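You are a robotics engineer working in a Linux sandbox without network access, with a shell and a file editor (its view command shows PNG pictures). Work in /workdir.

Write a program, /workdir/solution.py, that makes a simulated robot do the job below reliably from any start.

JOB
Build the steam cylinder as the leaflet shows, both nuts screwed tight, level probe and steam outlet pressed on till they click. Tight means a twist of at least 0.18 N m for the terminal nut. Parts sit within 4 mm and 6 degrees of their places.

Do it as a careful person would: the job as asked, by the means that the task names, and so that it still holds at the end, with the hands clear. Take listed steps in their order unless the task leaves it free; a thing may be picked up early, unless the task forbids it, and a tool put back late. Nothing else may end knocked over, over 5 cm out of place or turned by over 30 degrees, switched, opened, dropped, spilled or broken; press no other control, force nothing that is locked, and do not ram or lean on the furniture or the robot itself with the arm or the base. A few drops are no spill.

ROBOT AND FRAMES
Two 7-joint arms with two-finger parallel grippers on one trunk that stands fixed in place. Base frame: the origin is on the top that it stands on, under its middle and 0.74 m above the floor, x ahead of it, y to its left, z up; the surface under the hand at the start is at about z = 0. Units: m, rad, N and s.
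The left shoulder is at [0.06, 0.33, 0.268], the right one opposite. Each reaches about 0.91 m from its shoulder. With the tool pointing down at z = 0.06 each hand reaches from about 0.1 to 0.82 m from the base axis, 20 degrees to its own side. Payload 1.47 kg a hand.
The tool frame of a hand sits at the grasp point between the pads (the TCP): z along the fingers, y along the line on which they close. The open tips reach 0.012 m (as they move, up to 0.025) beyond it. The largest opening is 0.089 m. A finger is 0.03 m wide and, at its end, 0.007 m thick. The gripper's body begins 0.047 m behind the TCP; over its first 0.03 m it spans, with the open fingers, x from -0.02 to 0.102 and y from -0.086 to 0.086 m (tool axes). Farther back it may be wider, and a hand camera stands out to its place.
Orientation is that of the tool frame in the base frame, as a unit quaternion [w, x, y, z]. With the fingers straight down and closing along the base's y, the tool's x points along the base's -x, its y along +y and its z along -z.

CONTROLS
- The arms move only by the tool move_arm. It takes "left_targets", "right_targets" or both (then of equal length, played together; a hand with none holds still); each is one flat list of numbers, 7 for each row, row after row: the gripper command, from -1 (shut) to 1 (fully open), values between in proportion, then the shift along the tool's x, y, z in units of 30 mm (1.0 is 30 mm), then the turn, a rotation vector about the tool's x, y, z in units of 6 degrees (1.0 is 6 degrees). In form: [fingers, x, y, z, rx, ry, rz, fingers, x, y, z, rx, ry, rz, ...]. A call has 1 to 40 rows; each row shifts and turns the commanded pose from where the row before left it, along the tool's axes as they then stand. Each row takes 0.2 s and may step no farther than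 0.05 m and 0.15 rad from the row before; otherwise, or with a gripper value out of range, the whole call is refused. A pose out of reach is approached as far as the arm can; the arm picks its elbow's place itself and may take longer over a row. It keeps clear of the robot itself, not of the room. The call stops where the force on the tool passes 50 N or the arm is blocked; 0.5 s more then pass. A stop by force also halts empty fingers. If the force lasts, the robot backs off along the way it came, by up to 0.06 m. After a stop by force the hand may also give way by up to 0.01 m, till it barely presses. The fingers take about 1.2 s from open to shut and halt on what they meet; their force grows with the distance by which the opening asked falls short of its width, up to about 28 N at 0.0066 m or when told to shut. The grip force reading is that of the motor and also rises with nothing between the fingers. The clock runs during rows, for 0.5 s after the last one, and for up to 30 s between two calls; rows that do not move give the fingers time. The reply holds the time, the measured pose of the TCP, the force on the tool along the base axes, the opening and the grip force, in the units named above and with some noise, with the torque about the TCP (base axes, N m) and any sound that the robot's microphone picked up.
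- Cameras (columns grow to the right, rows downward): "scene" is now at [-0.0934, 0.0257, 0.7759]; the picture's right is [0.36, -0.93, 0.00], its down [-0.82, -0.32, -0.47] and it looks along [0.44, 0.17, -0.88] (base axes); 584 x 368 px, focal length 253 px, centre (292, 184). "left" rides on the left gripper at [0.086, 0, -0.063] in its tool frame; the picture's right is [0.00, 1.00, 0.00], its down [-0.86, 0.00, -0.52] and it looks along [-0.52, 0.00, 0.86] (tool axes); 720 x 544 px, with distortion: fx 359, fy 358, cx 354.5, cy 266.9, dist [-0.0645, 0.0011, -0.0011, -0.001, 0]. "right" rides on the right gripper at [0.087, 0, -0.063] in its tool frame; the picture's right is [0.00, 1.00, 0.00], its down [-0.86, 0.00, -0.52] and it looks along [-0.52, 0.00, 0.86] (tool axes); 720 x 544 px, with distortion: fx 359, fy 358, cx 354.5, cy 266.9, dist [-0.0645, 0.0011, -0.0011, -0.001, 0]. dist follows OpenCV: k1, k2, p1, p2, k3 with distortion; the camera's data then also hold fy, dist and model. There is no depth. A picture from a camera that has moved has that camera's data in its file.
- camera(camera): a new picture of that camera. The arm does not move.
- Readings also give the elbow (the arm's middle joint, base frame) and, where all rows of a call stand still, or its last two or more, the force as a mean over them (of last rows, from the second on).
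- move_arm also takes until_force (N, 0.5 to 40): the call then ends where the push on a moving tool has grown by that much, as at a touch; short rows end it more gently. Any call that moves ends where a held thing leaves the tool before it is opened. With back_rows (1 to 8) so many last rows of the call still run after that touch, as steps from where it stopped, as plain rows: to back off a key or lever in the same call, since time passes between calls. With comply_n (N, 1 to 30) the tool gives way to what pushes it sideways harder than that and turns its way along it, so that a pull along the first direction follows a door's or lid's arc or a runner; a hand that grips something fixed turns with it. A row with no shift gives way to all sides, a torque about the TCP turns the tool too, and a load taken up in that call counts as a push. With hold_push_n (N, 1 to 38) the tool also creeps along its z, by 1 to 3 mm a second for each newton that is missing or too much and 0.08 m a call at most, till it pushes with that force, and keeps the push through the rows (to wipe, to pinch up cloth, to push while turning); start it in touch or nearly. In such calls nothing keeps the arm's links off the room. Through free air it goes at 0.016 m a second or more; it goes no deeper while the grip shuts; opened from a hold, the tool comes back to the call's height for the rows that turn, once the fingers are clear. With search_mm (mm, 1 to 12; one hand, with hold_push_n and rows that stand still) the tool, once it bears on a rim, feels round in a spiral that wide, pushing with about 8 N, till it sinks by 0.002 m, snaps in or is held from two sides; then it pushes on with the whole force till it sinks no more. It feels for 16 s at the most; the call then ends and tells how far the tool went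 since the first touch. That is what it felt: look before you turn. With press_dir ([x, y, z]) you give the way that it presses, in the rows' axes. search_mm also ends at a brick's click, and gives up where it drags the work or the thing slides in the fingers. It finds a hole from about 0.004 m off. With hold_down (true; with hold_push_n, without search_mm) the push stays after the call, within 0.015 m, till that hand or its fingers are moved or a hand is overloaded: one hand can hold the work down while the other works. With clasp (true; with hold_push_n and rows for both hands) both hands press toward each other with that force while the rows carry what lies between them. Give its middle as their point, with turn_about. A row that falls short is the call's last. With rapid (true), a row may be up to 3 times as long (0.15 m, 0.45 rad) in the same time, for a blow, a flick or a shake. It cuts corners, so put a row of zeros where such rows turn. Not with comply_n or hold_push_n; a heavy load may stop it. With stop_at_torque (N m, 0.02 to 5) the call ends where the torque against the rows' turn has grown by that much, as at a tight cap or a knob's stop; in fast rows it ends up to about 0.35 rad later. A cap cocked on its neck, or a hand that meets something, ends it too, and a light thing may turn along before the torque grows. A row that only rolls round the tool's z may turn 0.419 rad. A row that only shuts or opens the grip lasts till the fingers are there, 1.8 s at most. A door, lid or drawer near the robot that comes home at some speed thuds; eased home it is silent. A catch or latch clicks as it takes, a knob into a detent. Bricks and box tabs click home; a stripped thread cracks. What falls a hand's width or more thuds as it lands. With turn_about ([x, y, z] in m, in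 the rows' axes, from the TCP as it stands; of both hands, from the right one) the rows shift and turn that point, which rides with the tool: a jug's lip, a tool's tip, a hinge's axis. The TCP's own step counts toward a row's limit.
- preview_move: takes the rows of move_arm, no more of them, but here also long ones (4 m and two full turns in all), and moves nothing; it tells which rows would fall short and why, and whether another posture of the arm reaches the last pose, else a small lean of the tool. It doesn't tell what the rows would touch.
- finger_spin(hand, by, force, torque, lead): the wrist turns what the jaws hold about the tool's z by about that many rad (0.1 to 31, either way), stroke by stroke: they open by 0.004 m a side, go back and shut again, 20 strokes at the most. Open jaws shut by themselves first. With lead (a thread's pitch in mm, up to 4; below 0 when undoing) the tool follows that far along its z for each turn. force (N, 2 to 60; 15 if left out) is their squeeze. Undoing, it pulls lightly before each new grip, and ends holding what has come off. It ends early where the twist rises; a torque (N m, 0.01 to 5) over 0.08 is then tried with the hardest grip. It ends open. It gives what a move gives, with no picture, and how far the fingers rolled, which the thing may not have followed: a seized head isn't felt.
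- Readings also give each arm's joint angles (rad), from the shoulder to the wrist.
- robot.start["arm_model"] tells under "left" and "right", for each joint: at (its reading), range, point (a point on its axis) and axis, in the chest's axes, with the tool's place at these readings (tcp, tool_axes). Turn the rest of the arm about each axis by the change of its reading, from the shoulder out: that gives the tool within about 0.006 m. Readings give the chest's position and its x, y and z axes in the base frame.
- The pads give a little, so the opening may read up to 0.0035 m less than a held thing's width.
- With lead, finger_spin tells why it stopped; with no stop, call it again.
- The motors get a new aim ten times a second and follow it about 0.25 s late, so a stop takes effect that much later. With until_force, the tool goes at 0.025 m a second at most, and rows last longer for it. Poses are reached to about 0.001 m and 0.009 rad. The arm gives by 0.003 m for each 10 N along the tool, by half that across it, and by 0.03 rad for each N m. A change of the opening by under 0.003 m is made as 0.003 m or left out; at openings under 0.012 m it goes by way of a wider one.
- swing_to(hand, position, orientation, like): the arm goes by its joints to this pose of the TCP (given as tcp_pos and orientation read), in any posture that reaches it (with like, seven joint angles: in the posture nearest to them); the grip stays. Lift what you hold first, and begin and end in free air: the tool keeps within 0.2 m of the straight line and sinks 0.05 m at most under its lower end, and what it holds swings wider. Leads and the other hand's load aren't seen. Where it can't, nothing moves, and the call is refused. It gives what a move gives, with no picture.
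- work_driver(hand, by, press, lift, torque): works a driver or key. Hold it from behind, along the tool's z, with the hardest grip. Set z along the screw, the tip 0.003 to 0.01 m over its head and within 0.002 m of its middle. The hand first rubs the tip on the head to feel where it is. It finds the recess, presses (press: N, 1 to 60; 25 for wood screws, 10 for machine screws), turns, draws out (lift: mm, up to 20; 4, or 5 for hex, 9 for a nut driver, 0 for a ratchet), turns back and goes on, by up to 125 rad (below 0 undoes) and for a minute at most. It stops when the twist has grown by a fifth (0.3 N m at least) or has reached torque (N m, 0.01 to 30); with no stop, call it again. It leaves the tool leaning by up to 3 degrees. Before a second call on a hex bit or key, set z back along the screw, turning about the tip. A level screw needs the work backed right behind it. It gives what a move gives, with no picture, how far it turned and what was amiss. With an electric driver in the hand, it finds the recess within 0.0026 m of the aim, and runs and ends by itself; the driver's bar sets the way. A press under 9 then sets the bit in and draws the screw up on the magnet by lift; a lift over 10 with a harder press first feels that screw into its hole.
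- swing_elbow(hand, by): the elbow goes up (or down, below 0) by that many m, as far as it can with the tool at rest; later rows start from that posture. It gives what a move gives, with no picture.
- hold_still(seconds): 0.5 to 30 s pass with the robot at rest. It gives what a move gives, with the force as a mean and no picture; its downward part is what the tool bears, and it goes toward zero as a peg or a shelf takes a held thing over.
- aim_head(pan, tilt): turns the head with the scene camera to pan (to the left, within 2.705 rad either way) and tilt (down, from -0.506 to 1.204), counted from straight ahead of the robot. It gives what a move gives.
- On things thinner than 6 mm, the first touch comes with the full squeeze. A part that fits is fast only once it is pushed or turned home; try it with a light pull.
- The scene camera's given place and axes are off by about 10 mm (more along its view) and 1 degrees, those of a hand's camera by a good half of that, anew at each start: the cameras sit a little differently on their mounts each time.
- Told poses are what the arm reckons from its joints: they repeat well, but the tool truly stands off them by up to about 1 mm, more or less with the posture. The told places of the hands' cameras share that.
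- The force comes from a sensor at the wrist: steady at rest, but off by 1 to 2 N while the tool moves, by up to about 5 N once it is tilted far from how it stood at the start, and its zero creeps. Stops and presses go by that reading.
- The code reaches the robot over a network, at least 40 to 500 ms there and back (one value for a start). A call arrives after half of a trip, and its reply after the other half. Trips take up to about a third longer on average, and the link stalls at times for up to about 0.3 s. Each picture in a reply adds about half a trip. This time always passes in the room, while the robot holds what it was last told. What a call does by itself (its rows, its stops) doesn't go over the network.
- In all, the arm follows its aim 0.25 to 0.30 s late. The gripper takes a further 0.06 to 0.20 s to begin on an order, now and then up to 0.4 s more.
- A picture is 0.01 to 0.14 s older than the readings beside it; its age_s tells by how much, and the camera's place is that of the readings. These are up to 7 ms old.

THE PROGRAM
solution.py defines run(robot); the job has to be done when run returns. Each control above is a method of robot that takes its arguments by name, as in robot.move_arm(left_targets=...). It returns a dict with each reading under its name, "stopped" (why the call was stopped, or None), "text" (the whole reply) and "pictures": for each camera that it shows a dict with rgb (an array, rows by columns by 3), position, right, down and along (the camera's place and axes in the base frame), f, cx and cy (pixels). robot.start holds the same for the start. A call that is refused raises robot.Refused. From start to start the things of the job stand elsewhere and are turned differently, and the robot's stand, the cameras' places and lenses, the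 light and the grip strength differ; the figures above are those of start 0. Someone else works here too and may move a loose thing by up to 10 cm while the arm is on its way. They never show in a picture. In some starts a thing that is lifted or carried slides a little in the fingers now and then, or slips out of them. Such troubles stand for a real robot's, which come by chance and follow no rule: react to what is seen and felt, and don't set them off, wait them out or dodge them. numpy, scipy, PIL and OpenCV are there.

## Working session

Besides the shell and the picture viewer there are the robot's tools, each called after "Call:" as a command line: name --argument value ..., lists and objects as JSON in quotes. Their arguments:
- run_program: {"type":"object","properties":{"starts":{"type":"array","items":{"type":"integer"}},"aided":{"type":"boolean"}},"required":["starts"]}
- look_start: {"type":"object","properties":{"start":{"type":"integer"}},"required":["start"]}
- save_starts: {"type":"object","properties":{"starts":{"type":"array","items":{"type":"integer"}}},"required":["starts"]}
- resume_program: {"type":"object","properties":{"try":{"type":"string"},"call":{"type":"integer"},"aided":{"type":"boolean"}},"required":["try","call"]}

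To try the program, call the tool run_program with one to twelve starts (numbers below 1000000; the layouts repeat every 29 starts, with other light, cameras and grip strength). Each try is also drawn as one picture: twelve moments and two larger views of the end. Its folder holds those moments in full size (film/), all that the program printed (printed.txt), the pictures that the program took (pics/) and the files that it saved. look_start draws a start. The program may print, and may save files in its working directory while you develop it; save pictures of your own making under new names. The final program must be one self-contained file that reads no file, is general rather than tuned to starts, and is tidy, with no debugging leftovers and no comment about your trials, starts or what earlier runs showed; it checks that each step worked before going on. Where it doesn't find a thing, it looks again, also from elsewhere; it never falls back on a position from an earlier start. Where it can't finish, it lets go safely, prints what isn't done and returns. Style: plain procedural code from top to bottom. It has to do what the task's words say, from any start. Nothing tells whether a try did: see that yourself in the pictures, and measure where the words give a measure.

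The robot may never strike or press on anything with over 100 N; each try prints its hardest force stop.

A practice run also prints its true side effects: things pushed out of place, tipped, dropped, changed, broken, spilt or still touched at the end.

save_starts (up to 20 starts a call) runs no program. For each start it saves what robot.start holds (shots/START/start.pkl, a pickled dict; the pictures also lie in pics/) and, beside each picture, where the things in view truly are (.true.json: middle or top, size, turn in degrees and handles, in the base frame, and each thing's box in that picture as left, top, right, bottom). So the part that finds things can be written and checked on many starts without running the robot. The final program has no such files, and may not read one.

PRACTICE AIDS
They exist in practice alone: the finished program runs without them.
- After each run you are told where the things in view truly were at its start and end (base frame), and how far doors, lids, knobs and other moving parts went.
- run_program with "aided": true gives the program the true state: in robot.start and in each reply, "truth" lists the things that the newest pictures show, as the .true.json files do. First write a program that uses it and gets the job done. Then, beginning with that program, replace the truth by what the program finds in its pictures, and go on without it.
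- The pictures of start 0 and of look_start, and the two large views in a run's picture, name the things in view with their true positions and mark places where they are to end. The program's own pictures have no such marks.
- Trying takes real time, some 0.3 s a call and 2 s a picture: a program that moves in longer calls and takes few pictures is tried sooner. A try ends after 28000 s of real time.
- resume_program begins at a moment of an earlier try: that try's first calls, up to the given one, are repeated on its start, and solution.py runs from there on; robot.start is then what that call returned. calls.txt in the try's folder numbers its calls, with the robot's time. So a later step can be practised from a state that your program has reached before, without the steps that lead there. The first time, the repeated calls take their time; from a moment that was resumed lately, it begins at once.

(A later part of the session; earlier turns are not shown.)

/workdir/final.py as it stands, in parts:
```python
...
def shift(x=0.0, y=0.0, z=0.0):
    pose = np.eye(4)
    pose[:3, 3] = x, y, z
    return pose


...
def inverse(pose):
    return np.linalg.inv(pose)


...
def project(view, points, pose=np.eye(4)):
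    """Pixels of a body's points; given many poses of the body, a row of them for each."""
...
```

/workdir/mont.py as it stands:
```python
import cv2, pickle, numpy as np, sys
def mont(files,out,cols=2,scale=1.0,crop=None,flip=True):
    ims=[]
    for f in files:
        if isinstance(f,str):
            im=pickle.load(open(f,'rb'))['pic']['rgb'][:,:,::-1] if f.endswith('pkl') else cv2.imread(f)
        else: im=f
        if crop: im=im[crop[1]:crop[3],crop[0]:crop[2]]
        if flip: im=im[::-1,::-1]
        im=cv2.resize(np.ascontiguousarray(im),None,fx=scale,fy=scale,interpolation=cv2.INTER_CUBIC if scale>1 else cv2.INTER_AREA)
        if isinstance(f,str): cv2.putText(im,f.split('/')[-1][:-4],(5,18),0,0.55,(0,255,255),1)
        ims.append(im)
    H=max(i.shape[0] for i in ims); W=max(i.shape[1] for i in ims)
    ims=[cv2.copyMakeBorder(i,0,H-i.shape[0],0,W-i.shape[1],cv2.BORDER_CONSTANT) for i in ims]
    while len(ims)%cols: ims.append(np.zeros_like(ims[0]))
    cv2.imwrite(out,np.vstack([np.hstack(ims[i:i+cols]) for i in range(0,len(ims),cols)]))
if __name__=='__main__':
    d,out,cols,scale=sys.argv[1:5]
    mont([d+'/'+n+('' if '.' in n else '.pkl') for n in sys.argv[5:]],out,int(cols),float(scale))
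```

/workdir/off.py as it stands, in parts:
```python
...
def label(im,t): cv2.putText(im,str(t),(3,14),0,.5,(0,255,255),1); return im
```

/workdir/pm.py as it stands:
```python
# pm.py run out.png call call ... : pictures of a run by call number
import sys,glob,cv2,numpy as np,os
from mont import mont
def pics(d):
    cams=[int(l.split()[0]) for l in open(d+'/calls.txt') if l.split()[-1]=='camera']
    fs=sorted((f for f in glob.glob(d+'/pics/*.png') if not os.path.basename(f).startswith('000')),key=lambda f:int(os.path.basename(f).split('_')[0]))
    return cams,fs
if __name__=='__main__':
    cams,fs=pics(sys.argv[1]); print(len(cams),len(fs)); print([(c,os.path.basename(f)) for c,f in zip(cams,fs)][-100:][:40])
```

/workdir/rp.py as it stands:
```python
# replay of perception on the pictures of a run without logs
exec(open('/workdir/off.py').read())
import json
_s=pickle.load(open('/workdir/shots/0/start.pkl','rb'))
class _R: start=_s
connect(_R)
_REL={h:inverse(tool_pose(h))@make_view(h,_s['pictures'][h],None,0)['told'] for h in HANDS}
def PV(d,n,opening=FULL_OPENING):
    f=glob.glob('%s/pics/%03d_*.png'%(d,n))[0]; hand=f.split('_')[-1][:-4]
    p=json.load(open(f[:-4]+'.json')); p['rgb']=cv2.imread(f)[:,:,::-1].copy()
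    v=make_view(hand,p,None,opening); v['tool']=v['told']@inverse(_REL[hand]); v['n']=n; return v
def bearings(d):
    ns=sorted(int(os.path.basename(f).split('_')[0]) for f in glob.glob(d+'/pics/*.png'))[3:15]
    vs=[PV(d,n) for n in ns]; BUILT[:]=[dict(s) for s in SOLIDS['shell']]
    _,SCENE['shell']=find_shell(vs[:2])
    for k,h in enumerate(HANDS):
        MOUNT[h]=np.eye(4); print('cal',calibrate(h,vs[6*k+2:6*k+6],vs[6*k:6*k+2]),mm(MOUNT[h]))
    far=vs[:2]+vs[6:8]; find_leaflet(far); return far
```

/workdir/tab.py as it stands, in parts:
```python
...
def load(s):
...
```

Call:
run_program --starts '[268,269,270,271,272,273,274,275,276,277,278,279]'

```text
start 268: the program ran to its end; ended at 1968 s after 954 calls; force stops 0; side effects: none; picture: runs/048_start268/film.png
truly, at the start (base frame, m): tall strainer middle [0.581, 0.075, 0.015], turned -89.0 degrees; electrode middle [0.43, 0.018, 0.092], turned -90.0 degrees; electrode middle [0.43, -0.047, 0.092], turned -90.0 degrees; spacer bar middle [0.225, 0.18, 0.027], turned -90.0 degrees; rim gasket middle [0.27, 0.37, 0.025], turned -90.0 degrees; cylinder lid middle [0.44, 0.37, 0.024], turned -90.0 degrees; sealing washer middle [0.32, 0.02, 0.024], turned -90.0 degrees; sealing washer middle [0.32, -0.04, 0.024], turned -90.0 degrees; terminal nut middle [0.222, -0.161, 0.019], turned -97.0 degrees; terminal nut middle [0.283, -0.173, 0.019], turned -112.0 degrees; level probe middle [0.337, -0.078, 0.02], turned -61.0 degrees; steam outlet middle [0.225, 0.017, 0.027], turned -81.0 degrees; cylinder shell middle [0.355, 0.18, 0.081], turned -90.0 degrees; cylinder kit board middle [0.355, 0.18, 0.024], turned -90.0 degrees; cylinder leaflet middle [0.641, 0.367,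 0.133], turned -91.0 degrees; blue work t-shirt middle [0.358, -0.358, 0.048], its own corners (two of the hem, then the upper outer ends) [[0.349, -0.265, 0.009], [0.377, -0.369, 0.006], [0.228, -0.278, 0.016], [0.417, -0.289, 0.005]], the middle of its top edge [0.325, -0.467, 0.009], 12% lying open
truly, at the end (base frame, m): electrode middle [0.356, 0.13, 0.104], turned -91.0 degrees; electrode middle [0.355, 0.23, 0.104], turned -91.0 degrees; rim gasket middle [0.356, 0.18, 0.14], turned -136.0 degrees; cylinder lid middle [0.355, 0.18, 0.154], turned -90.0 degrees; sealing washer middle [0.356, 0.23, 0.164], turned -54.0 degrees; sealing washer middle [0.355, 0.13, 0.164], turned -108.0 degrees; terminal nut middle [0.356, 0.13, 0.174], turned -63.0 degrees; terminal nut middle [0.355, 0.23, 0.174], turned -80.0 degrees; level probe middle [0.307, 0.18, 0.15], turned 36.0 degrees; steam outlet middle [0.355, 0.18, 0.173], turned -97.0 degrees; blue work t-shirt middle [0.358, -0.358, 0.048], its own corners (two of the hem, then the upper outer ends) [[0.349, -0.265, 0.009], [0.377, -0.369, 0.006], [0.228, -0.278, 0.016], [0.417, -0.289, 0.005]], the middle of its top edge [0.325, -0.467, 0.009], 12% lying open; white laundry tote middle [0.335, -0.366, 0.038], turned -180.0 degrees; red lead middle [0.381, 0.65, 0.003]; yellow lead middle [0.381, 0.698, 0.003]; green lead middle [0.381, 0.744, 0.003]; blue lead middle [0.381, 0.791, 0.003]
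Setback: the bar has slipped
Setback: the lid has slipped
Setback: the right hand was stopped: stopped in row 4 (right hand): the held thing left the tool; the commanded pose is now the measured one
The steam cylinder is built.

start 269: the program ran to its end; ended at 1485 s after 745 calls; force stops 0; side effects: none; picture: runs/048_start269/film.png
truly, at the start (base frame, m): tall strainer middle [0.396, -0.134, 0.066], turned 178.0 degrees; electrode middle [0.43, 0.018, 0.092], turned -90.0 degrees; electrode middle [0.43, -0.047, 0.092], turned -90.0 degrees; spacer bar middle [0.225, 0.18, 0.027], turned -90.0 degrees; rim gasket middle [0.27, 0.37, 0.025], turned -90.0 degrees; cylinder lid middle [0.44, 0.37, 0.024], turned -90.0 degrees; sealing washer middle [0.32, 0.02, 0.024], turned -90.0 degrees; sealing washer middle [0.32, -0.04, 0.024], turned -90.0 degrees; terminal nut middle [0.2, -0.073, 0.019], turned 36.0 degrees; terminal nut middle [0.314, -0.157, 0.019], turned 34.0 degrees; level probe middle [0.288, 0.004, 0.02], turned 0.0 degrees; steam outlet middle [0.189, 0.043, 0.026], turned -39.0 degrees; cylinder shell middle [0.355, 0.18, 0.081], turned -90.0 degrees; blue work t-shirt middle [0.358, -0.358, 0.048], its own corners (two of the hem, then the upper outer ends) [[0.349, -0.265, 0.009], [0.377, -0.368, 0.006], [0.228, -0.277, 0.016], [0.417, -0.289, 0.005]], the middle of its top edge [0.326, -0.467, 0.009], 12% lying open; white laundry tote middle [0.335, -0.366, 0.038], turned -180.0 degrees; cylinder kit board middle [0.355, 0.18, 0.024], turned -90.0 degrees
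truly, at the end (base frame, m): electrode middle [0.356, 0.131, 0.104], turned -90.0 degrees; electrode middle [0.355, 0.23, 0.104], turned -90.0 degrees; rim gasket middle [0.357, 0.18, 0.14], turned -134.0 degrees; cylinder lid middle [0.356, 0.18, 0.154], turned -89.0 degrees; sealing washer middle [0.355, 0.231, 0.164], turned -101.0 degrees; sealing washer middle [0.357, 0.13, 0.164], turned -96.0 degrees; terminal nut middle [0.356, 0.131, 0.174], turned 78.0 degrees; terminal nut middle [0.355, 0.23, 0.174], turned 59.0 degrees; level probe middle [0.308, 0.179, 0.15], turned 36.0 degrees; steam outlet middle [0.356, 0.18, 0.173], turned -118.0 degrees; blue work t-shirt middle [0.358, -0.358, 0.048], its own corners (two of the hem, then the upper outer ends) [[0.349, -0.265, 0.009], [0.377, -0.368, 0.006], [0.228, -0.277, 0.016], [0.417, -0.289, 0.005]], the middle of its top edge [0.326, -0.467, 0.009], 12% lying open; white laundry tote middle [0.335, -0.366, 0.038], turned -180.0 degrees; red lead middle [0.381, 0.651, 0.003]; yellow lead middle [0.381, 0.698, 0.003]; green lead middle [0.381, 0.745, 0.003]; blue lead middle [0.381, 0.791, 0.003]
The steam cylinder is built.

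start 270: the program ran to its end; ended at 1365 s after 744 calls; force stops 0; side effects: none; picture: runs/048_start270/film.png
truly, at the start (base frame, m): tall strainer middle [0.431, -0.197, 0.066], turned -156.0 degrees; electrode middle [0.43, 0.018, 0.092], turned -90.0 degrees; electrode middle [0.43, -0.047, 0.092], turned -90.0 degrees; spacer bar middle [0.225, 0.18, 0.027], turned -90.0 degrees; rim gasket middle [0.27, 0.37, 0.025], turned -90.0 degrees; cylinder lid middle [0.44, 0.37, 0.024], turned -90.0 degrees; sealing washer middle [0.32, 0.02, 0.024], turned -90.0 degrees; sealing washer middle [0.32, -0.04, 0.024], turned -90.0 degrees; terminal nut middle [0.221, -0.114, 0.019], turned 10.0 degrees; terminal nut middle [0.258, -0.062, 0.019], turned 165.0 degrees; level probe middle [0.217, -0.157, 0.02], turned 55.0 degrees; steam outlet middle [0.328, -0.083, 0.027], turned -103.0 degrees; cylinder shell middle [0.355, 0.18, 0.081], turned -90.0 degrees; blue work t-shirt middle [0.358, -0.358, 0.048], its own corners (two of the hem, then the upper outer ends) [[0.349, -0.265, 0.009], [0.377, -0.369, 0.006], [0.228, -0.278, 0.016], [0.417, -0.289, 0.005]], the middle of its top edge [0.325, -0.467, 0.009], 12% lying open; cylinder kit board middle [0.355, 0.18, 0.024], turned -90.0 degrees; white laundry tote middle [0.335, -0.366, 0.038], turned -180.0 degrees
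truly, at the end (base frame, m): electrode middle [0.356, 0.13, 0.104], turned -90.0 degrees; electrode middle [0.354, 0.231, 0.104], turned -90.0 degrees; rim gasket middle [0.355, 0.181, 0.14], turned -109.0 degrees; cylinder lid middle [0.356, 0.18, 0.154], turned -89.0 degrees; sealing washer middle [0.355, 0.23, 0.164], turned -80.0 degrees; sealing washer middle [0.357, 0.13, 0.164], turned -118.0 degrees; terminal nut middle [0.354, 0.231, 0.174], turned 66.0 degrees; terminal nut middle [0.356, 0.13, 0.174], turned -166.0 degrees; level probe middle [0.308, 0.179, 0.15], turned 16.0 degrees; steam outlet middle [0.356, 0.18, 0.173], turned -105.0 degrees; blue work t-shirt middle [0.358, -0.358, 0.048], its own corners (two of the hem, then the upper outer ends) [[0.349, -0.265, 0.009], [0.377, -0.369, 0.006], [0.228, -0.278, 0.016], [0.417, -0.289, 0.005]], the middle of its top edge [0.325, -0.467, 0.009], 12% lying open; white laundry tote middle [0.335, -0.366, 0.038], turned -180.0 degrees; red lead middle [0.381, 0.65, 0.003]; yellow lead middle [0.381, 0.698, 0.003]; green lead middle [0.381, 0.744, 0.003]; blue lead middle [0.381, 0.791, 0.003]
The steam cylinder is built.

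start 271: the program ran to its end; ended at 1611 s after 929 calls; force stops 0; side effects: none; picture: runs/048_start271/film.png
truly, at the start (base frame, m): tall strainer middle [0.499, -0.017, 0.066], turned -151.0 degrees; electrode middle [0.43, -0.082, 0.092], turned -90.0 degrees; electrode middle [0.43, -0.147, 0.092], turned -90.0 degrees; spacer bar middle [0.225, 0.08, 0.027], turned -90.0 degrees; rim gasket middle [0.27, 0.27, 0.025], turned -90.0 degrees; cylinder lid middle [0.44, 0.27, 0.024], turned -90.0 degrees; sealing washer middle [0.32, -0.08, 0.024], turned -90.0 degrees; sealing washer middle [0.32, -0.14, 0.024], turned -90.0 degrees; terminal nut middle [0.279, -0.235, 0.019], turned -163.0 degrees; terminal nut middle [0.307, -0.037, 0.019], turned -61.0 degrees; level probe middle [0.216, -0.294, 0.02], turned -2.0 degrees; steam outlet middle [0.132, -0.134, 0.015], turned -177.0 degrees; cylinder shell middle [0.355, 0.08, 0.081], turned -90.0 degrees; cylinder kit board middle [0.355, 0.08, 0.024], turned -90.0 degrees; blue work t-shirt middle [0.358, -0.458, 0.048], its own corners (two of the hem, then the upper outer ends) [[0.349, -0.365, 0.009], [0.377, -0.469, 0.006], [0.228, -0.378, 0.016], [0.417, -0.389, 0.005]], the middle of its top edge [0.325, -0.567, 0.009], 12% lying open; cylinder leaflet middle [0.639, 0.303, 0.133], turned -89.0 degrees
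truly, at the end (base frame, m): electrode middle [0.355, 0.13, 0.104], turned -91.0 degrees; electrode middle [0.355, 0.03, 0.104], turned -91.0 degrees; rim gasket middle [0.356, 0.08, 0.14], turned -57.0 degrees; cylinder lid middle [0.355, 0.08, 0.154], turned -90.0 degrees; sealing washer middle [0.355, 0.03, 0.164], turned -69.0 degrees; sealing washer middle [0.355, 0.13, 0.164], turned -68.0 degrees; terminal nut middle [0.355, 0.13, 0.174], turned -134.0 degrees; terminal nut middle [0.355, 0.03, 0.174], turned 152.0 degrees; level probe middle [0.307, 0.079, 0.151], turned 166.0 degrees; steam outlet middle [0.355, 0.08, 0.173], turned 30.0 degrees; blue work t-shirt middle [0.358, -0.458, 0.048], its own corners (two of the hem, then the upper outer ends) [[0.349, -0.365, 0.009], [0.377, -0.469, 0.006], [0.228, -0.378, 0.016], [0.417, -0.389, 0.005]], the middle of its top edge [0.325, -0.567, 0.009], 12% lying open; white laundry tote middle [0.335, -0.466, 0.038], turned -180.0 degrees; red lead middle [0.381, 0.55, 0.003]; yellow lead middle [0.381, 0.598, 0.003]; green lead middle [0.381, 0.644, 0.003]; blue lead middle [0.381, 0.691, 0.003]
Setback: the right hand was stopped: stopped in row 8 (right hand): the held thing left the tool; the commanded pose is now the measured one
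Setback: the left hand was stopped: stopped in row 8 (left hand): the held thing left the tool; the commanded pose is now the measured one
Setback: the right hand was stopped: stopped (right hand): the held thing left the tool; the commanded pose is now the measured one
The steam cylinder is built.

start 272: the program ran to its end; ended at 1620 s after 853 calls; force stops 0; side effects: none; picture: runs/048_start272/film.png
truly, at the start (base frame, m): tall strainer middle [0.52, -0.15, 0.066], turned -167.0 degrees; electrode middle [0.43, -0.082, 0.092], turned -90.0 degrees; electrode middle [0.43, -0.147, 0.092], turned -90.0 degrees; spacer bar middle [0.225, 0.08, 0.027], turned -90.0 degrees; rim gasket middle [0.27, 0.27, 0.025], turned -90.0 degrees; cylinder lid middle [0.44, 0.27, 0.024], turned -90.0 degrees; sealing washer middle [0.32, -0.08, 0.024], turned -90.0 degrees; sealing washer middle [0.32, -0.14, 0.024], turned -90.0 degrees; terminal nut middle [0.177, -0.273, 0.012], turned -62.0 degrees; terminal nut middle [0.207, -0.063, 0.019], turned -117.0 degrees; level probe middle [0.254, -0.308, 0.02], turned 15.0 degrees; steam outlet middle [0.245, -0.247, 0.027], turned 143.0 degrees; cylinder shell middle [0.355, 0.08, 0.081], turned -90.0 degrees; cylinder kit board middle [0.355, 0.08, 0.024], turned -90.0 degrees; blue work t-shirt middle [0.358, -0.458, 0.048], its own corners (two of the hem, then the upper outer ends) [[0.349, -0.365, 0.009], [0.377, -0.468, 0.006], [0.228, -0.377, 0.016], [0.417, -0.389, 0.005]], the middle of its top edge [0.326, -0.567, 0.009], 12% lying open; cylinder leaflet middle [0.637, 0.295, 0.133], turned -90.0 degrees
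truly, at the end (base frame, m): electrode middle [0.355, 0.13, 0.104], turned -90.0 degrees; electrode middle [0.355, 0.03, 0.104], turned -90.0 degrees; rim gasket middle [0.356, 0.081, 0.14], turned -62.0 degrees; cylinder lid middle [0.355, 0.08, 0.154], turned -90.0 degrees; sealing washer middle [0.355, 0.03, 0.164], turned -60.0 degrees; sealing washer middle [0.355, 0.13, 0.164], turned -73.0 degrees; terminal nut middle [0.355, 0.03, 0.174], turned -143.0 degrees; terminal nut middle [0.355, 0.13, 0.174], turned -88.0 degrees; level probe middle [0.307, 0.08, 0.151], turned 48.0 degrees; steam outlet middle [0.355, 0.08, 0.173], turned -27.0 degrees; blue work t-shirt middle [0.358, -0.458, 0.048], its own corners (two of the hem, then the upper outer ends) [[0.349, -0.365, 0.009], [0.377, -0.468, 0.006], [0.228, -0.377, 0.016], [0.417, -0.389, 0.005]], the middle of its top edge [0.326, -0.567, 0.009], 12% lying open; white laundry tote middle [0.335, -0.466, 0.038], turned -180.0 degrees; red lead middle [0.381, 0.551, 0.003]; yellow lead middle [0.381, 0.598, 0.003]; green lead middle [0.381, 0.645, 0.003]; blue lead middle [0.381, 0.691, 0.003]
Setback: the nut is no longer where it was
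The steam cylinder is built.

start 273: the program ran to its end; ended at 1716 s after 839 calls; force stops 0; side effects: none; picture: runs/048_start273/film.png
truly, at the start (base frame, m): tall strainer middle [0.51, 0.066, 0.066], turned 45.0 degrees; electrode middle [0.43, 0.018, 0.092], turned -90.0 degrees; electrode middle [0.43, -0.047, 0.092], turned -90.0 degrees; spacer bar middle [0.225, 0.18, 0.027], turned -90.0 degrees; rim gasket middle [0.27, 0.37, 0.025], turned -90.0 degrees; cylinder lid middle [0.44, 0.37, 0.024], turned -90.0 degrees; sealing washer middle [0.32, 0.02, 0.024], turned -90.0 degrees; sealing washer middle [0.32, -0.04, 0.024], turned -90.0 degrees; terminal nut middle [0.274, -0.203, 0.019], turned 162.0 degrees; terminal nut middle [0.15, -0.161, 0.007], turned -91.0 degrees; level probe middle [0.303, -0.075, 0.02], turned 1.0 degrees; steam outlet middle [0.246, -0.057, 0.027], turned 89.0 degrees; cylinder shell middle [0.355, 0.18, 0.081], turned -90.0 degrees; cylinder kit board middle [0.355, 0.18, 0.024], turned -90.0 degrees; blue work t-shirt middle [0.358, -0.358, 0.048], its own corners (two of the hem, then the upper outer ends) [[0.349, -0.265, 0.009], [0.377, -0.368, 0.006], [0.228, -0.277, 0.016], [0.417, -0.289, 0.005]], the middle of its top edge [0.326, -0.467, 0.009], 12% lying open; white laundry tote middle [0.335, -0.366, 0.038], turned -180.0 degrees
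truly, at the end (base frame, m): electrode middle [0.355, 0.23, 0.104], turned -90.0 degrees; electrode middle [0.356, 0.13, 0.104], turned -91.0 degrees; rim gasket middle [0.356, 0.18, 0.14], turned -132.0 degrees; cylinder lid middle [0.355, 0.18, 0.154], turned -90.0 degrees; sealing washer middle [0.355, 0.13, 0.164], turned -53.0 degrees; sealing washer middle [0.355, 0.23, 0.164], turned -59.0 degrees; terminal nut middle [0.356, 0.13, 0.174], turned 161.0 degrees; terminal nut middle [0.355, 0.23, 0.174], turned -175.0 degrees; level probe middle [0.307, 0.18, 0.15], turned -9.0 degrees; steam outlet middle [0.355, 0.18, 0.173], turned -104.0 degrees; blue work t-shirt middle [0.358, -0.358, 0.048], its own corners (two of the hem, then the upper outer ends) [[0.349, -0.265, 0.009], [0.377, -0.368, 0.006], [0.228, -0.277, 0.016], [0.417, -0.289, 0.005]], the middle of its top edge [0.326, -0.467, 0.009], 12% lying open; white laundry tote middle [0.335, -0.366, 0.038], turned -180.0 degrees; red lead middle [0.381, 0.651, 0.003]; yellow lead middle [0.381, 0.698, 0.003]; green lead middle [0.381, 0.745, 0.003]; blue lead middle [0.381, 0.791, 0.003]
The steam cylinder is built.

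start 274: the program ran to its end; ended at 1375 s after 781 calls; force stops 0; side effects: none; picture: runs/048_start274/film.png
truly, at the start (base frame, m): tall strainer middle [0.481, -0.097, 0.066], turned 166.0 degrees; electrode middle [0.43, 0.018, 0.092], turned -90.0 degrees; electrode middle [0.43, -0.047, 0.092], turned -90.0 degrees; spacer bar middle [0.225, 0.18, 0.027], turned -90.0 degrees; rim gasket middle [0.27, 0.37, 0.025], turned -90.0 degrees; cylinder lid middle [0.44, 0.37, 0.024], turned -90.0 degrees; sealing washer middle [0.32, 0.02, 0.024], turned -90.0 degrees; sealing washer middle [0.32, -0.04, 0.024], turned -90.0 degrees; terminal nut middle [0.268, 0.036, 0.019], turned -143.0 degrees; terminal nut middle [0.207, -0.085, 0.019], turned 0.0 degrees; level probe middle [0.209, -0.145, 0.02], turned -57.0 degrees; steam outlet middle [0.213, -0.032, 0.027], turned 62.0 degrees; cylinder shell middle [0.355, 0.18, 0.081], turned -90.0 degrees; blue work t-shirt middle [0.358, -0.358, 0.048], its own corners (two of the hem, then the upper outer ends) [[0.349, -0.265, 0.009], [0.377, -0.369, 0.006], [0.228, -0.278, 0.016], [0.417, -0.289, 0.005]], the middle of its top edge [0.325, -0.467, 0.009], 12% lying open; white laundry tote middle [0.335, -0.366, 0.038], turned -180.0 degrees; cylinder kit board middle [0.355, 0.18, 0.024], turned -90.0 degrees
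truly, at the end (base frame, m): electrode middle [0.355, 0.13, 0.104], turned -91.0 degrees; electrode middle [0.355, 0.23, 0.104], turned -90.0 degrees; rim gasket middle [0.356, 0.18, 0.14], turned -127.0 degrees; cylinder lid middle [0.355, 0.18, 0.154], turned -90.0 degrees; sealing washer middle [0.355, 0.13, 0.164], turned -67.0 degrees; terminal nut middle [0.355, 0.23, 0.174], turned -102.0 degrees; terminal nut middle [0.356, 0.129, 0.174], turned 34.0 degrees; level probe middle [0.307, 0.18, 0.15], turned 162.0 degrees; steam outlet middle [0.355, 0.18, 0.173], turned -105.0 degrees; blue work t-shirt middle [0.358, -0.358, 0.048], its own corners (two of the hem, then the upper outer ends) [[0.349, -0.265, 0.009], [0.377, -0.369, 0.006], [0.228, -0.278, 0.016], [0.417, -0.289, 0.005]], the middle of its top edge [0.325, -0.467, 0.009], 12% lying open; white laundry tote middle [0.335, -0.366, 0.038], turned -180.0 degrees; red lead middle [0.381, 0.65, 0.003]; yellow lead middle [0.381, 0.698, 0.003]; green lead middle [0.381, 0.744, 0.003]; blue lead middle [0.381, 0.791, 0.003]; cylinder leaflet middle [0.639, 0.41, 0.133], turned -90.0 degrees
Setback: the probe is no longer where it was
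The steam cylinder is built.

start 275: the program ran to its end; ended at 1524 s after 869 calls; force stops 0; side effects: none; picture: runs/048_start275/film.png
truly, at the start (base frame, m): tall strainer middle [0.487, -0.28, 0.066], turned 124.0 degrees; electrode middle [0.43, -0.082, 0.092], turned -90.0 degrees; electrode middle [0.43, -0.147, 0.092], turned -90.0 degrees; spacer bar middle [0.225, 0.08, 0.027], turned -90.0 degrees; rim gasket middle [0.27, 0.27, 0.025], turned -90.0 degrees; cylinder lid middle [0.44, 0.27, 0.024], turned -90.0 degrees; sealing washer middle [0.32, -0.08, 0.024], turned -90.0 degrees; sealing washer middle [0.32, -0.14, 0.024], turned -90.0 degrees; terminal nut middle [0.282, -0.221, 0.019], turned -61.0 degrees; terminal nut middle [0.222, -0.022, 0.019], turned 135.0 degrees; level probe middle [0.208, -0.099, 0.02], turned -95.0 degrees; steam outlet middle [0.297, -0.29, 0.027], turned -114.0 degrees; cylinder shell middle [0.355, 0.08, 0.081], turned -90.0 degrees; cylinder kit board middle [0.355, 0.08, 0.024], turned -90.0 degrees; cylinder leaflet middle [0.647, 0.28, 0.133], turned -91.0 degrees; blue work t-shirt middle [0.358, -0.458, 0.048], its own corners (two of the hem, then the upper outer ends) [[0.349, -0.365, 0.009], [0.377, -0.469, 0.006], [0.228, -0.378, 0.016], [0.417, -0.389, 0.005]], the middle of its top edge [0.325, -0.567, 0.009], 12% lying open
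truly, at the end (base frame, m): electrode middle [0.356, 0.03, 0.104], turned -91.0 degrees; electrode middle [0.355, 0.13, 0.104], turned -91.0 degrees; rim gasket middle [0.356, 0.08, 0.14], turned -56.0 degrees; cylinder lid middle [0.355, 0.08, 0.154], turned -90.0 degrees; sealing washer middle [0.355, 0.13, 0.164], turned -73.0 degrees; sealing washer middle [0.356, 0.029, 0.164], turned -56.0 degrees; terminal nut middle [0.355, 0.13, 0.174], turned -19.0 degrees; terminal nut middle [0.356, 0.029, 0.174], turned 94.0 degrees; level probe middle [0.307, 0.079, 0.151], turned 42.0 degrees; steam outlet middle [0.355, 0.08, 0.173], turned -25.0 degrees; blue work t-shirt middle [0.358, -0.458, 0.048], its own corners (two of the hem, then the upper outer ends) [[0.349, -0.365, 0.009], [0.377, -0.469, 0.006], [0.228, -0.378, 0.016], [0.417, -0.389, 0.005]], the middle of its top edge [0.325, -0.567, 0.009], 12% lying open; white laundry tote middle [0.335, -0.466, 0.038], turned -180.0 degrees; yellow plug middle [0.224, 0.609, 0.007], turned -90.0 degrees; red lead middle [0.381, 0.55, 0.003]; yellow lead middle [0.381, 0.598, 0.003]; green lead middle [0.381, 0.644, 0.003]
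Setback: the nut is no longer where it was
Setback: the left hand was stopped: stopped in row 8 (left hand): the held thing left the tool; the commanded pose is now the measured one
The steam cylinder is built.

start 276: the program ran to its end; ended at 1619 s after 837 calls; force stops 0; side effects: none; picture: runs/048_start276/film.png
truly, at the start (base frame, m): tall strainer middle [0.347, -0.231, 0.066], turned 146.0 degrees; electrode middle [0.43, -0.032, 0.092], turned -90.0 degrees; electrode middle [0.43, -0.097, 0.092], turned -90.0 degrees; spacer bar middle [0.225, 0.13, 0.027], turned -90.0 degrees; rim gasket middle [0.27, 0.32, 0.025], turned -90.0 degrees; cylinder lid middle [0.44, 0.32, 0.024], turned -90.0 degrees; sealing washer middle [0.32, -0.03, 0.024], turned -90.0 degrees; sealing washer middle [0.32, -0.09, 0.024], turned -90.0 degrees; terminal nut middle [0.277, -0.068, 0.019], turned -54.0 degrees; terminal nut middle [0.208, 0.038, 0.019], turned -113.0 degrees; level probe middle [0.22, -0.067, 0.02], turned 47.0 degrees; steam outlet middle [0.179, -0.157, 0.022], turned -105.0 degrees; cylinder shell middle [0.355, 0.13, 0.081], turned -90.0 degrees; cylinder kit board middle [0.355, 0.13, 0.024], turned -90.0 degrees; blue work t-shirt middle [0.358, -0.408, 0.048], its own corners (two of the hem, then the upper outer ends) [[0.349, -0.315, 0.009], [0.377, -0.418, 0.006], [0.228, -0.327, 0.016], [0.417, -0.339, 0.005]], the middle of its top edge [0.326, -0.517, 0.009], 12% lying open; white laundry tote middle [0.335, -0.416, 0.038], turned -180.0 degrees
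truly, at the end (base frame, m): electrode middle [0.355, 0.08, 0.104], turned -91.0 degrees; electrode middle [0.355, 0.18, 0.104], turned -91.0 degrees; rim gasket middle [0.357, 0.13, 0.14], turned -106.0 degrees; cylinder lid middle [0.355, 0.13, 0.154], turned -90.0 degrees; sealing washer middle [0.355, 0.08, 0.164], turned -70.0 degrees; sealing washer middle [0.355, 0.18, 0.164], turned -78.0 degrees; terminal nut middle [0.355, 0.08, 0.174], turned -17.0 degrees; terminal nut middle [0.355, 0.18, 0.174], turned -123.0 degrees; level probe middle [0.307, 0.13, 0.151], turned 70.0 degrees; steam outlet middle [0.355, 0.13, 0.173], turned -113.0 degrees; blue work t-shirt middle [0.358, -0.408, 0.048], its own corners (two of the hem, then the upper outer ends) [[0.349, -0.315, 0.009], [0.377, -0.418, 0.006], [0.228, -0.327, 0.016], [0.417, -0.339, 0.005]], the middle of its top edge [0.326, -0.517, 0.009], 12% lying open; white laundry tote middle [0.335, -0.416, 0.038], turned -180.0 degrees; red lead middle [0.381, 0.601, 0.003]; yellow lead middle [0.381, 0.648, 0.003]; green lead middle [0.381, 0.695, 0.003]; blue lead middle [0.381, 0.741, 0.003]
Setback: the right hand was stopped: stopped (right hand): the held thing left the tool; the commanded pose is now the measured one
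Setback: the right hand was stopped: stopped in row 5 (right hand): the held thing left the tool; the commanded pose is now the measured one
Setback: the left hand was stopped: stopped (left hand): the held thing left the tool; the commanded pose is now the measured one
The steam cylinder is built.

start 277: the program ran to its end; ended at 1693 s after 801 calls; force stops 0; side effects: none; picture: runs/048_start277/film.png
truly, at the start (base frame, m): tall strainer middle [0.465, -0.207, 0.066], turned 148.0 degrees; electrode middle [0.43, -0.032, 0.092], turned -90.0 degrees; electrode middle [0.43, -0.097, 0.092], turned -90.0 degrees; spacer bar middle [0.225, 0.13, 0.027], turned -90.0 degrees; rim gasket middle [0.27, 0.32, 0.025], turned -90.0 degrees; cylinder lid middle [0.44, 0.32, 0.024], turned -90.0 degrees; sealing washer middle [0.32, -0.03, 0.024], turned -90.0 degrees; sealing washer middle [0.32, -0.09, 0.024], turned -90.0 degrees; terminal nut middle [0.293, 0.019, 0.019], turned -169.0 degrees; terminal nut middle [0.296, -0.222, 0.019], turned 105.0 degrees; level probe middle [0.181, -0.085, 0.014], turned -125.0 degrees; steam outlet middle [0.118, -0.053, 0.015], turned 81.0 degrees; cylinder shell middle [0.355, 0.13, 0.081], turned -90.0 degrees; cylinder kit board middle [0.355, 0.13, 0.024], turned -90.0 degrees; cylinder leaflet middle [0.646, 0.357, 0.133], turned -89.0 degrees; blue work t-shirt middle [0.358, -0.408, 0.048], its own corners (two of the hem, then the upper outer ends) [[0.349, -0.315, 0.009], [0.377, -0.419, 0.006], [0.228, -0.328, 0.016], [0.417, -0.339, 0.005]], the middle of its top edge [0.325, -0.517, 0.009], 12% lying open
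truly, at the end (base frame, m): electrode middle [0.355, 0.08, 0.104], turned -91.0 degrees; electrode middle [0.355, 0.18, 0.104], turned -91.0 degrees; cylinder lid middle [0.356, 0.13, 0.154], turned -90.0 degrees; sealing washer middle [0.355, 0.08, 0.164], turned -69.0 degrees; sealing washer middle [0.356, 0.18, 0.164], turned -74.0 degrees; terminal nut middle [0.355, 0.08, 0.174], turned 175.0 degrees; terminal nut middle [0.355, 0.18, 0.174], turned 145.0 degrees; level probe middle [0.308, 0.13, 0.15], turned -127.0 degrees; steam outlet middle [0.356, 0.13, 0.173], turned -55.0 degrees; blue work t-shirt middle [0.358, -0.408, 0.048], its own corners (two of the hem, then the upper outer ends) [[0.349, -0.315, 0.009], [0.377, -0.419, 0.006], [0.228, -0.328, 0.016], [0.417, -0.339, 0.005]], the middle of its top edge [0.325, -0.517, 0.009], 12% lying open; white laundry tote middle [0.335, -0.416, 0.038], turned -180.0 degrees; red lead middle [0.381, 0.6, 0.003]; yellow lead middle [0.381, 0.648, 0.003]; green lead middle [0.381, 0.694, 0.003]; blue lead middle [0.381, 0.741, 0.003]
The steam cylinder is built.

start 278: the program ran to its end; ended at 1304 s after 754 calls; force stops 0; side effects: none; picture: runs/048_start278/film.png
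truly, at the start (base frame, m): tall strainer middle [0.511, -0.081, 0.066], turned 153.0 degrees; electrode middle [0.43, -0.082, 0.092], turned -90.0 degrees; electrode middle [0.43, -0.147, 0.092], turned -90.0 degrees; spacer bar middle [0.225, 0.08, 0.027], turned -90.0 degrees; rim gasket middle [0.27, 0.27, 0.025], turned -90.0 degrees; cylinder lid middle [0.44, 0.27, 0.024], turned -90.0 degrees; sealing washer middle [0.32, -0.08, 0.024], turned -90.0 degrees; sealing washer middle [0.32, -0.14, 0.024], turned -90.0 degrees; terminal nut middle [0.296, -0.034, 0.019], turned 35.0 degrees; terminal nut middle [0.225, -0.021, 0.019], turned -122.0 degrees; level probe middle [0.17, -0.225, 0.008], turned 179.0 degrees; steam outlet middle [0.225, -0.15, 0.027], turned 117.0 degrees; cylinder shell middle [0.355, 0.08, 0.081], turned -90.0 degrees; cylinder kit board middle [0.355, 0.08, 0.024], turned -90.0 degrees; cylinder leaflet middle [0.637, 0.295, 0.133], turned -90.0 degrees; blue work t-shirt middle [0.358, -0.458, 0.048], its own corners (two of the hem, then the upper outer ends) [[0.349, -0.365, 0.009], [0.377, -0.469, 0.006], [0.228, -0.378, 0.016], [0.417, -0.389, 0.005]], the middle of its top edge [0.325, -0.567, 0.009], 12% lying open
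truly, at the end (base frame, m): electrode middle [0.355, 0.13, 0.104], turned -91.0 degrees; electrode middle [0.355, 0.03, 0.104], turned -91.0 degrees; rim gasket middle [0.356, 0.08, 0.14], turned -58.0 degrees; cylinder lid middle [0.355, 0.08, 0.154], turned -90.0 degrees; sealing washer middle [0.355, 0.03, 0.164], turned -78.0 degrees; sealing washer middle [0.355, 0.13, 0.164], turned -80.0 degrees; terminal nut middle [0.355, 0.13, 0.174], turned 119.0 degrees; terminal nut middle [0.355, 0.03, 0.174], turned -107.0 degrees; level probe middle [0.307, 0.08, 0.151], turned -137.0 degrees; steam outlet middle [0.355, 0.08, 0.173], turned -16.0 degrees; blue work t-shirt middle [0.358, -0.458, 0.048], its own corners (two of the hem, then the upper outer ends) [[0.349, -0.365, 0.009], [0.377, -0.469, 0.006], [0.228, -0.378, 0.016], [0.417, -0.389, 0.005]], the middle of its top edge [0.325, -0.567, 0.009], 12% lying open; white laundry tote middle [0.335, -0.466, 0.038], turned -180.0 degrees; red lead middle [0.381, 0.55, 0.003]; yellow lead middle [0.381, 0.598, 0.003]; green lead middle [0.381, 0.644, 0.003]; blue lead middle [0.381, 0.691, 0.003]
The steam cylinder is built.

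start 279: the program ran to its end; ended at 1451 s after 806 calls; force stops 0; side effects: none; picture: runs/048_start279/film.png
truly, at the start (base frame, m): tall strainer middle [0.472, 0.064, 0.066], turned 62.0 degrees; electrode middle [0.43, 0.018, 0.092], turned -90.0 degrees; electrode middle [0.43, -0.047, 0.092], turned -90.0 degrees; spacer bar middle [0.225, 0.18, 0.027], turned -90.0 degrees; rim gasket middle [0.27, 0.37, 0.025], turned -90.0 degrees; cylinder lid middle [0.44, 0.37, 0.024], turned -90.0 degrees; sealing washer middle [0.32, 0.02, 0.024], turned -90.0 degrees; sealing washer middle [0.32, -0.04, 0.024], turned -90.0 degrees; terminal nut middle [0.338, 0.062, 0.019], turned 57.0 degrees; terminal nut middle [0.331, -0.213, 0.019], turned -43.0 degrees; level probe middle [0.188, -0.081, 0.02], turned 81.0 degrees; steam outlet middle [0.27, -0.072, 0.027], turned -80.0 degrees; cylinder shell middle [0.355, 0.18, 0.081], turned -90.0 degrees; cylinder kit board middle [0.355, 0.18, 0.024], turned -90.0 degrees; cylinder leaflet middle [0.637, 0.395, 0.133], turned -90.0 degrees; blue work t-shirt middle [0.358, -0.358, 0.048], its own corners (two of the hem, then the upper outer ends) [[0.349, -0.265, 0.009], [0.377, -0.368, 0.006], [0.228, -0.277, 0.016], [0.417, -0.289, 0.005]], the middle of its top edge [0.326, -0.467, 0.009], 12% lying open
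truly, at the end (base frame, m): electrode middle [0.354, 0.13, 0.104], turned -90.0 degrees; electrode middle [0.354, 0.23, 0.104], turned -90.0 degrees; rim gasket middle [0.355, 0.179, 0.14], turned -123.0 degrees; cylinder lid middle [0.354, 0.18, 0.154], turned -90.0 degrees; sealing washer middle [0.354, 0.23, 0.164], turned -47.0 degrees; sealing washer middle [0.354, 0.13, 0.164], turned -74.0 degrees; terminal nut middle [0.354, 0.23, 0.174], turned -179.0 degrees; terminal nut middle [0.354, 0.13, 0.174], turned -45.0 degrees; level probe middle [0.306, 0.18, 0.151], turned 89.0 degrees; steam outlet middle [0.354, 0.18, 0.173], turned -100.0 degrees; blue work t-shirt middle [0.358, -0.358, 0.048], its own corners (two of the hem, then the upper outer ends) [[0.349, -0.265, 0.009], [0.377, -0.368, 0.006], [0.228, -0.277, 0.016], [0.417, -0.289, 0.005]], the middle of its top edge [0.326, -0.467, 0.009], 12% lying open; white laundry tote middle [0.335, -0.366, 0.038], turned -180.0 degrees; red lead middle [0.381, 0.651, 0.003]; yellow lead middle [0.381, 0.698, 0.003]; green lead middle [0.381, 0.745, 0.003]; blue lead middle [0.381, 0.791, 0.003]
The steam cylinder is built.
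```

```bash
cd /workdir
cat > chk.py <<'E'
exec(open('/workdir/rp.py').read())
from tab import load
from pm import pics
ims=[]
for d in sorted(glob.glob('runs/%s_start*'%sys.argv[1])):
    n=int(d.split('start')[1]); c=np.array(load(n%29)['cylinder shell'][0]['centre']); c[2]=.14
    over=[]
    for f in pics(d)[1]:
        p=json.load(open(f[:-4]+'.json'))
        if 'dist' not in p: continue
        told=shift(*p['position']); told[:3,:3]=np.array([p[k] for k in ('right','down','along')]).T; hand=f.split('_')[-1][:-4]
        t=told@inverse(_REL[hand])
        if np.linalg.norm(t[:2,3]-c[:2])<.01 and abs(t[2,3]-.31)<.004: over.append((f,dict(hand=hand,told=told,lens=p)))
    def crop(f,v):
        im=cv2.imread(f); u=project(v,c[None])[0].astype(int); return cv2.resize(cv2.getRectSubPix(im,(300,300),tuple(map(float,u))),(250,250),interpolation=cv2.INTER_AREA)[::-1,::-1].copy()
    cs=[crop(*o) for o in over]
    red=[((im[...,2].astype(int)>1.7*im[...,1])&(im[...,2]>60)&(abs(np.hypot(*(np.mgrid[:250,:250]-125))-92)<16)).mean() for im in cs]
    k=max(i for i,r in enumerate(red) if r>.03)
    ims+=[label(cs[k],n),label(cs[-1],n)]
mont(ims,'o.png',6,1,flip=False)
E
python3 chk.py 048
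```

```text
(no output)
```

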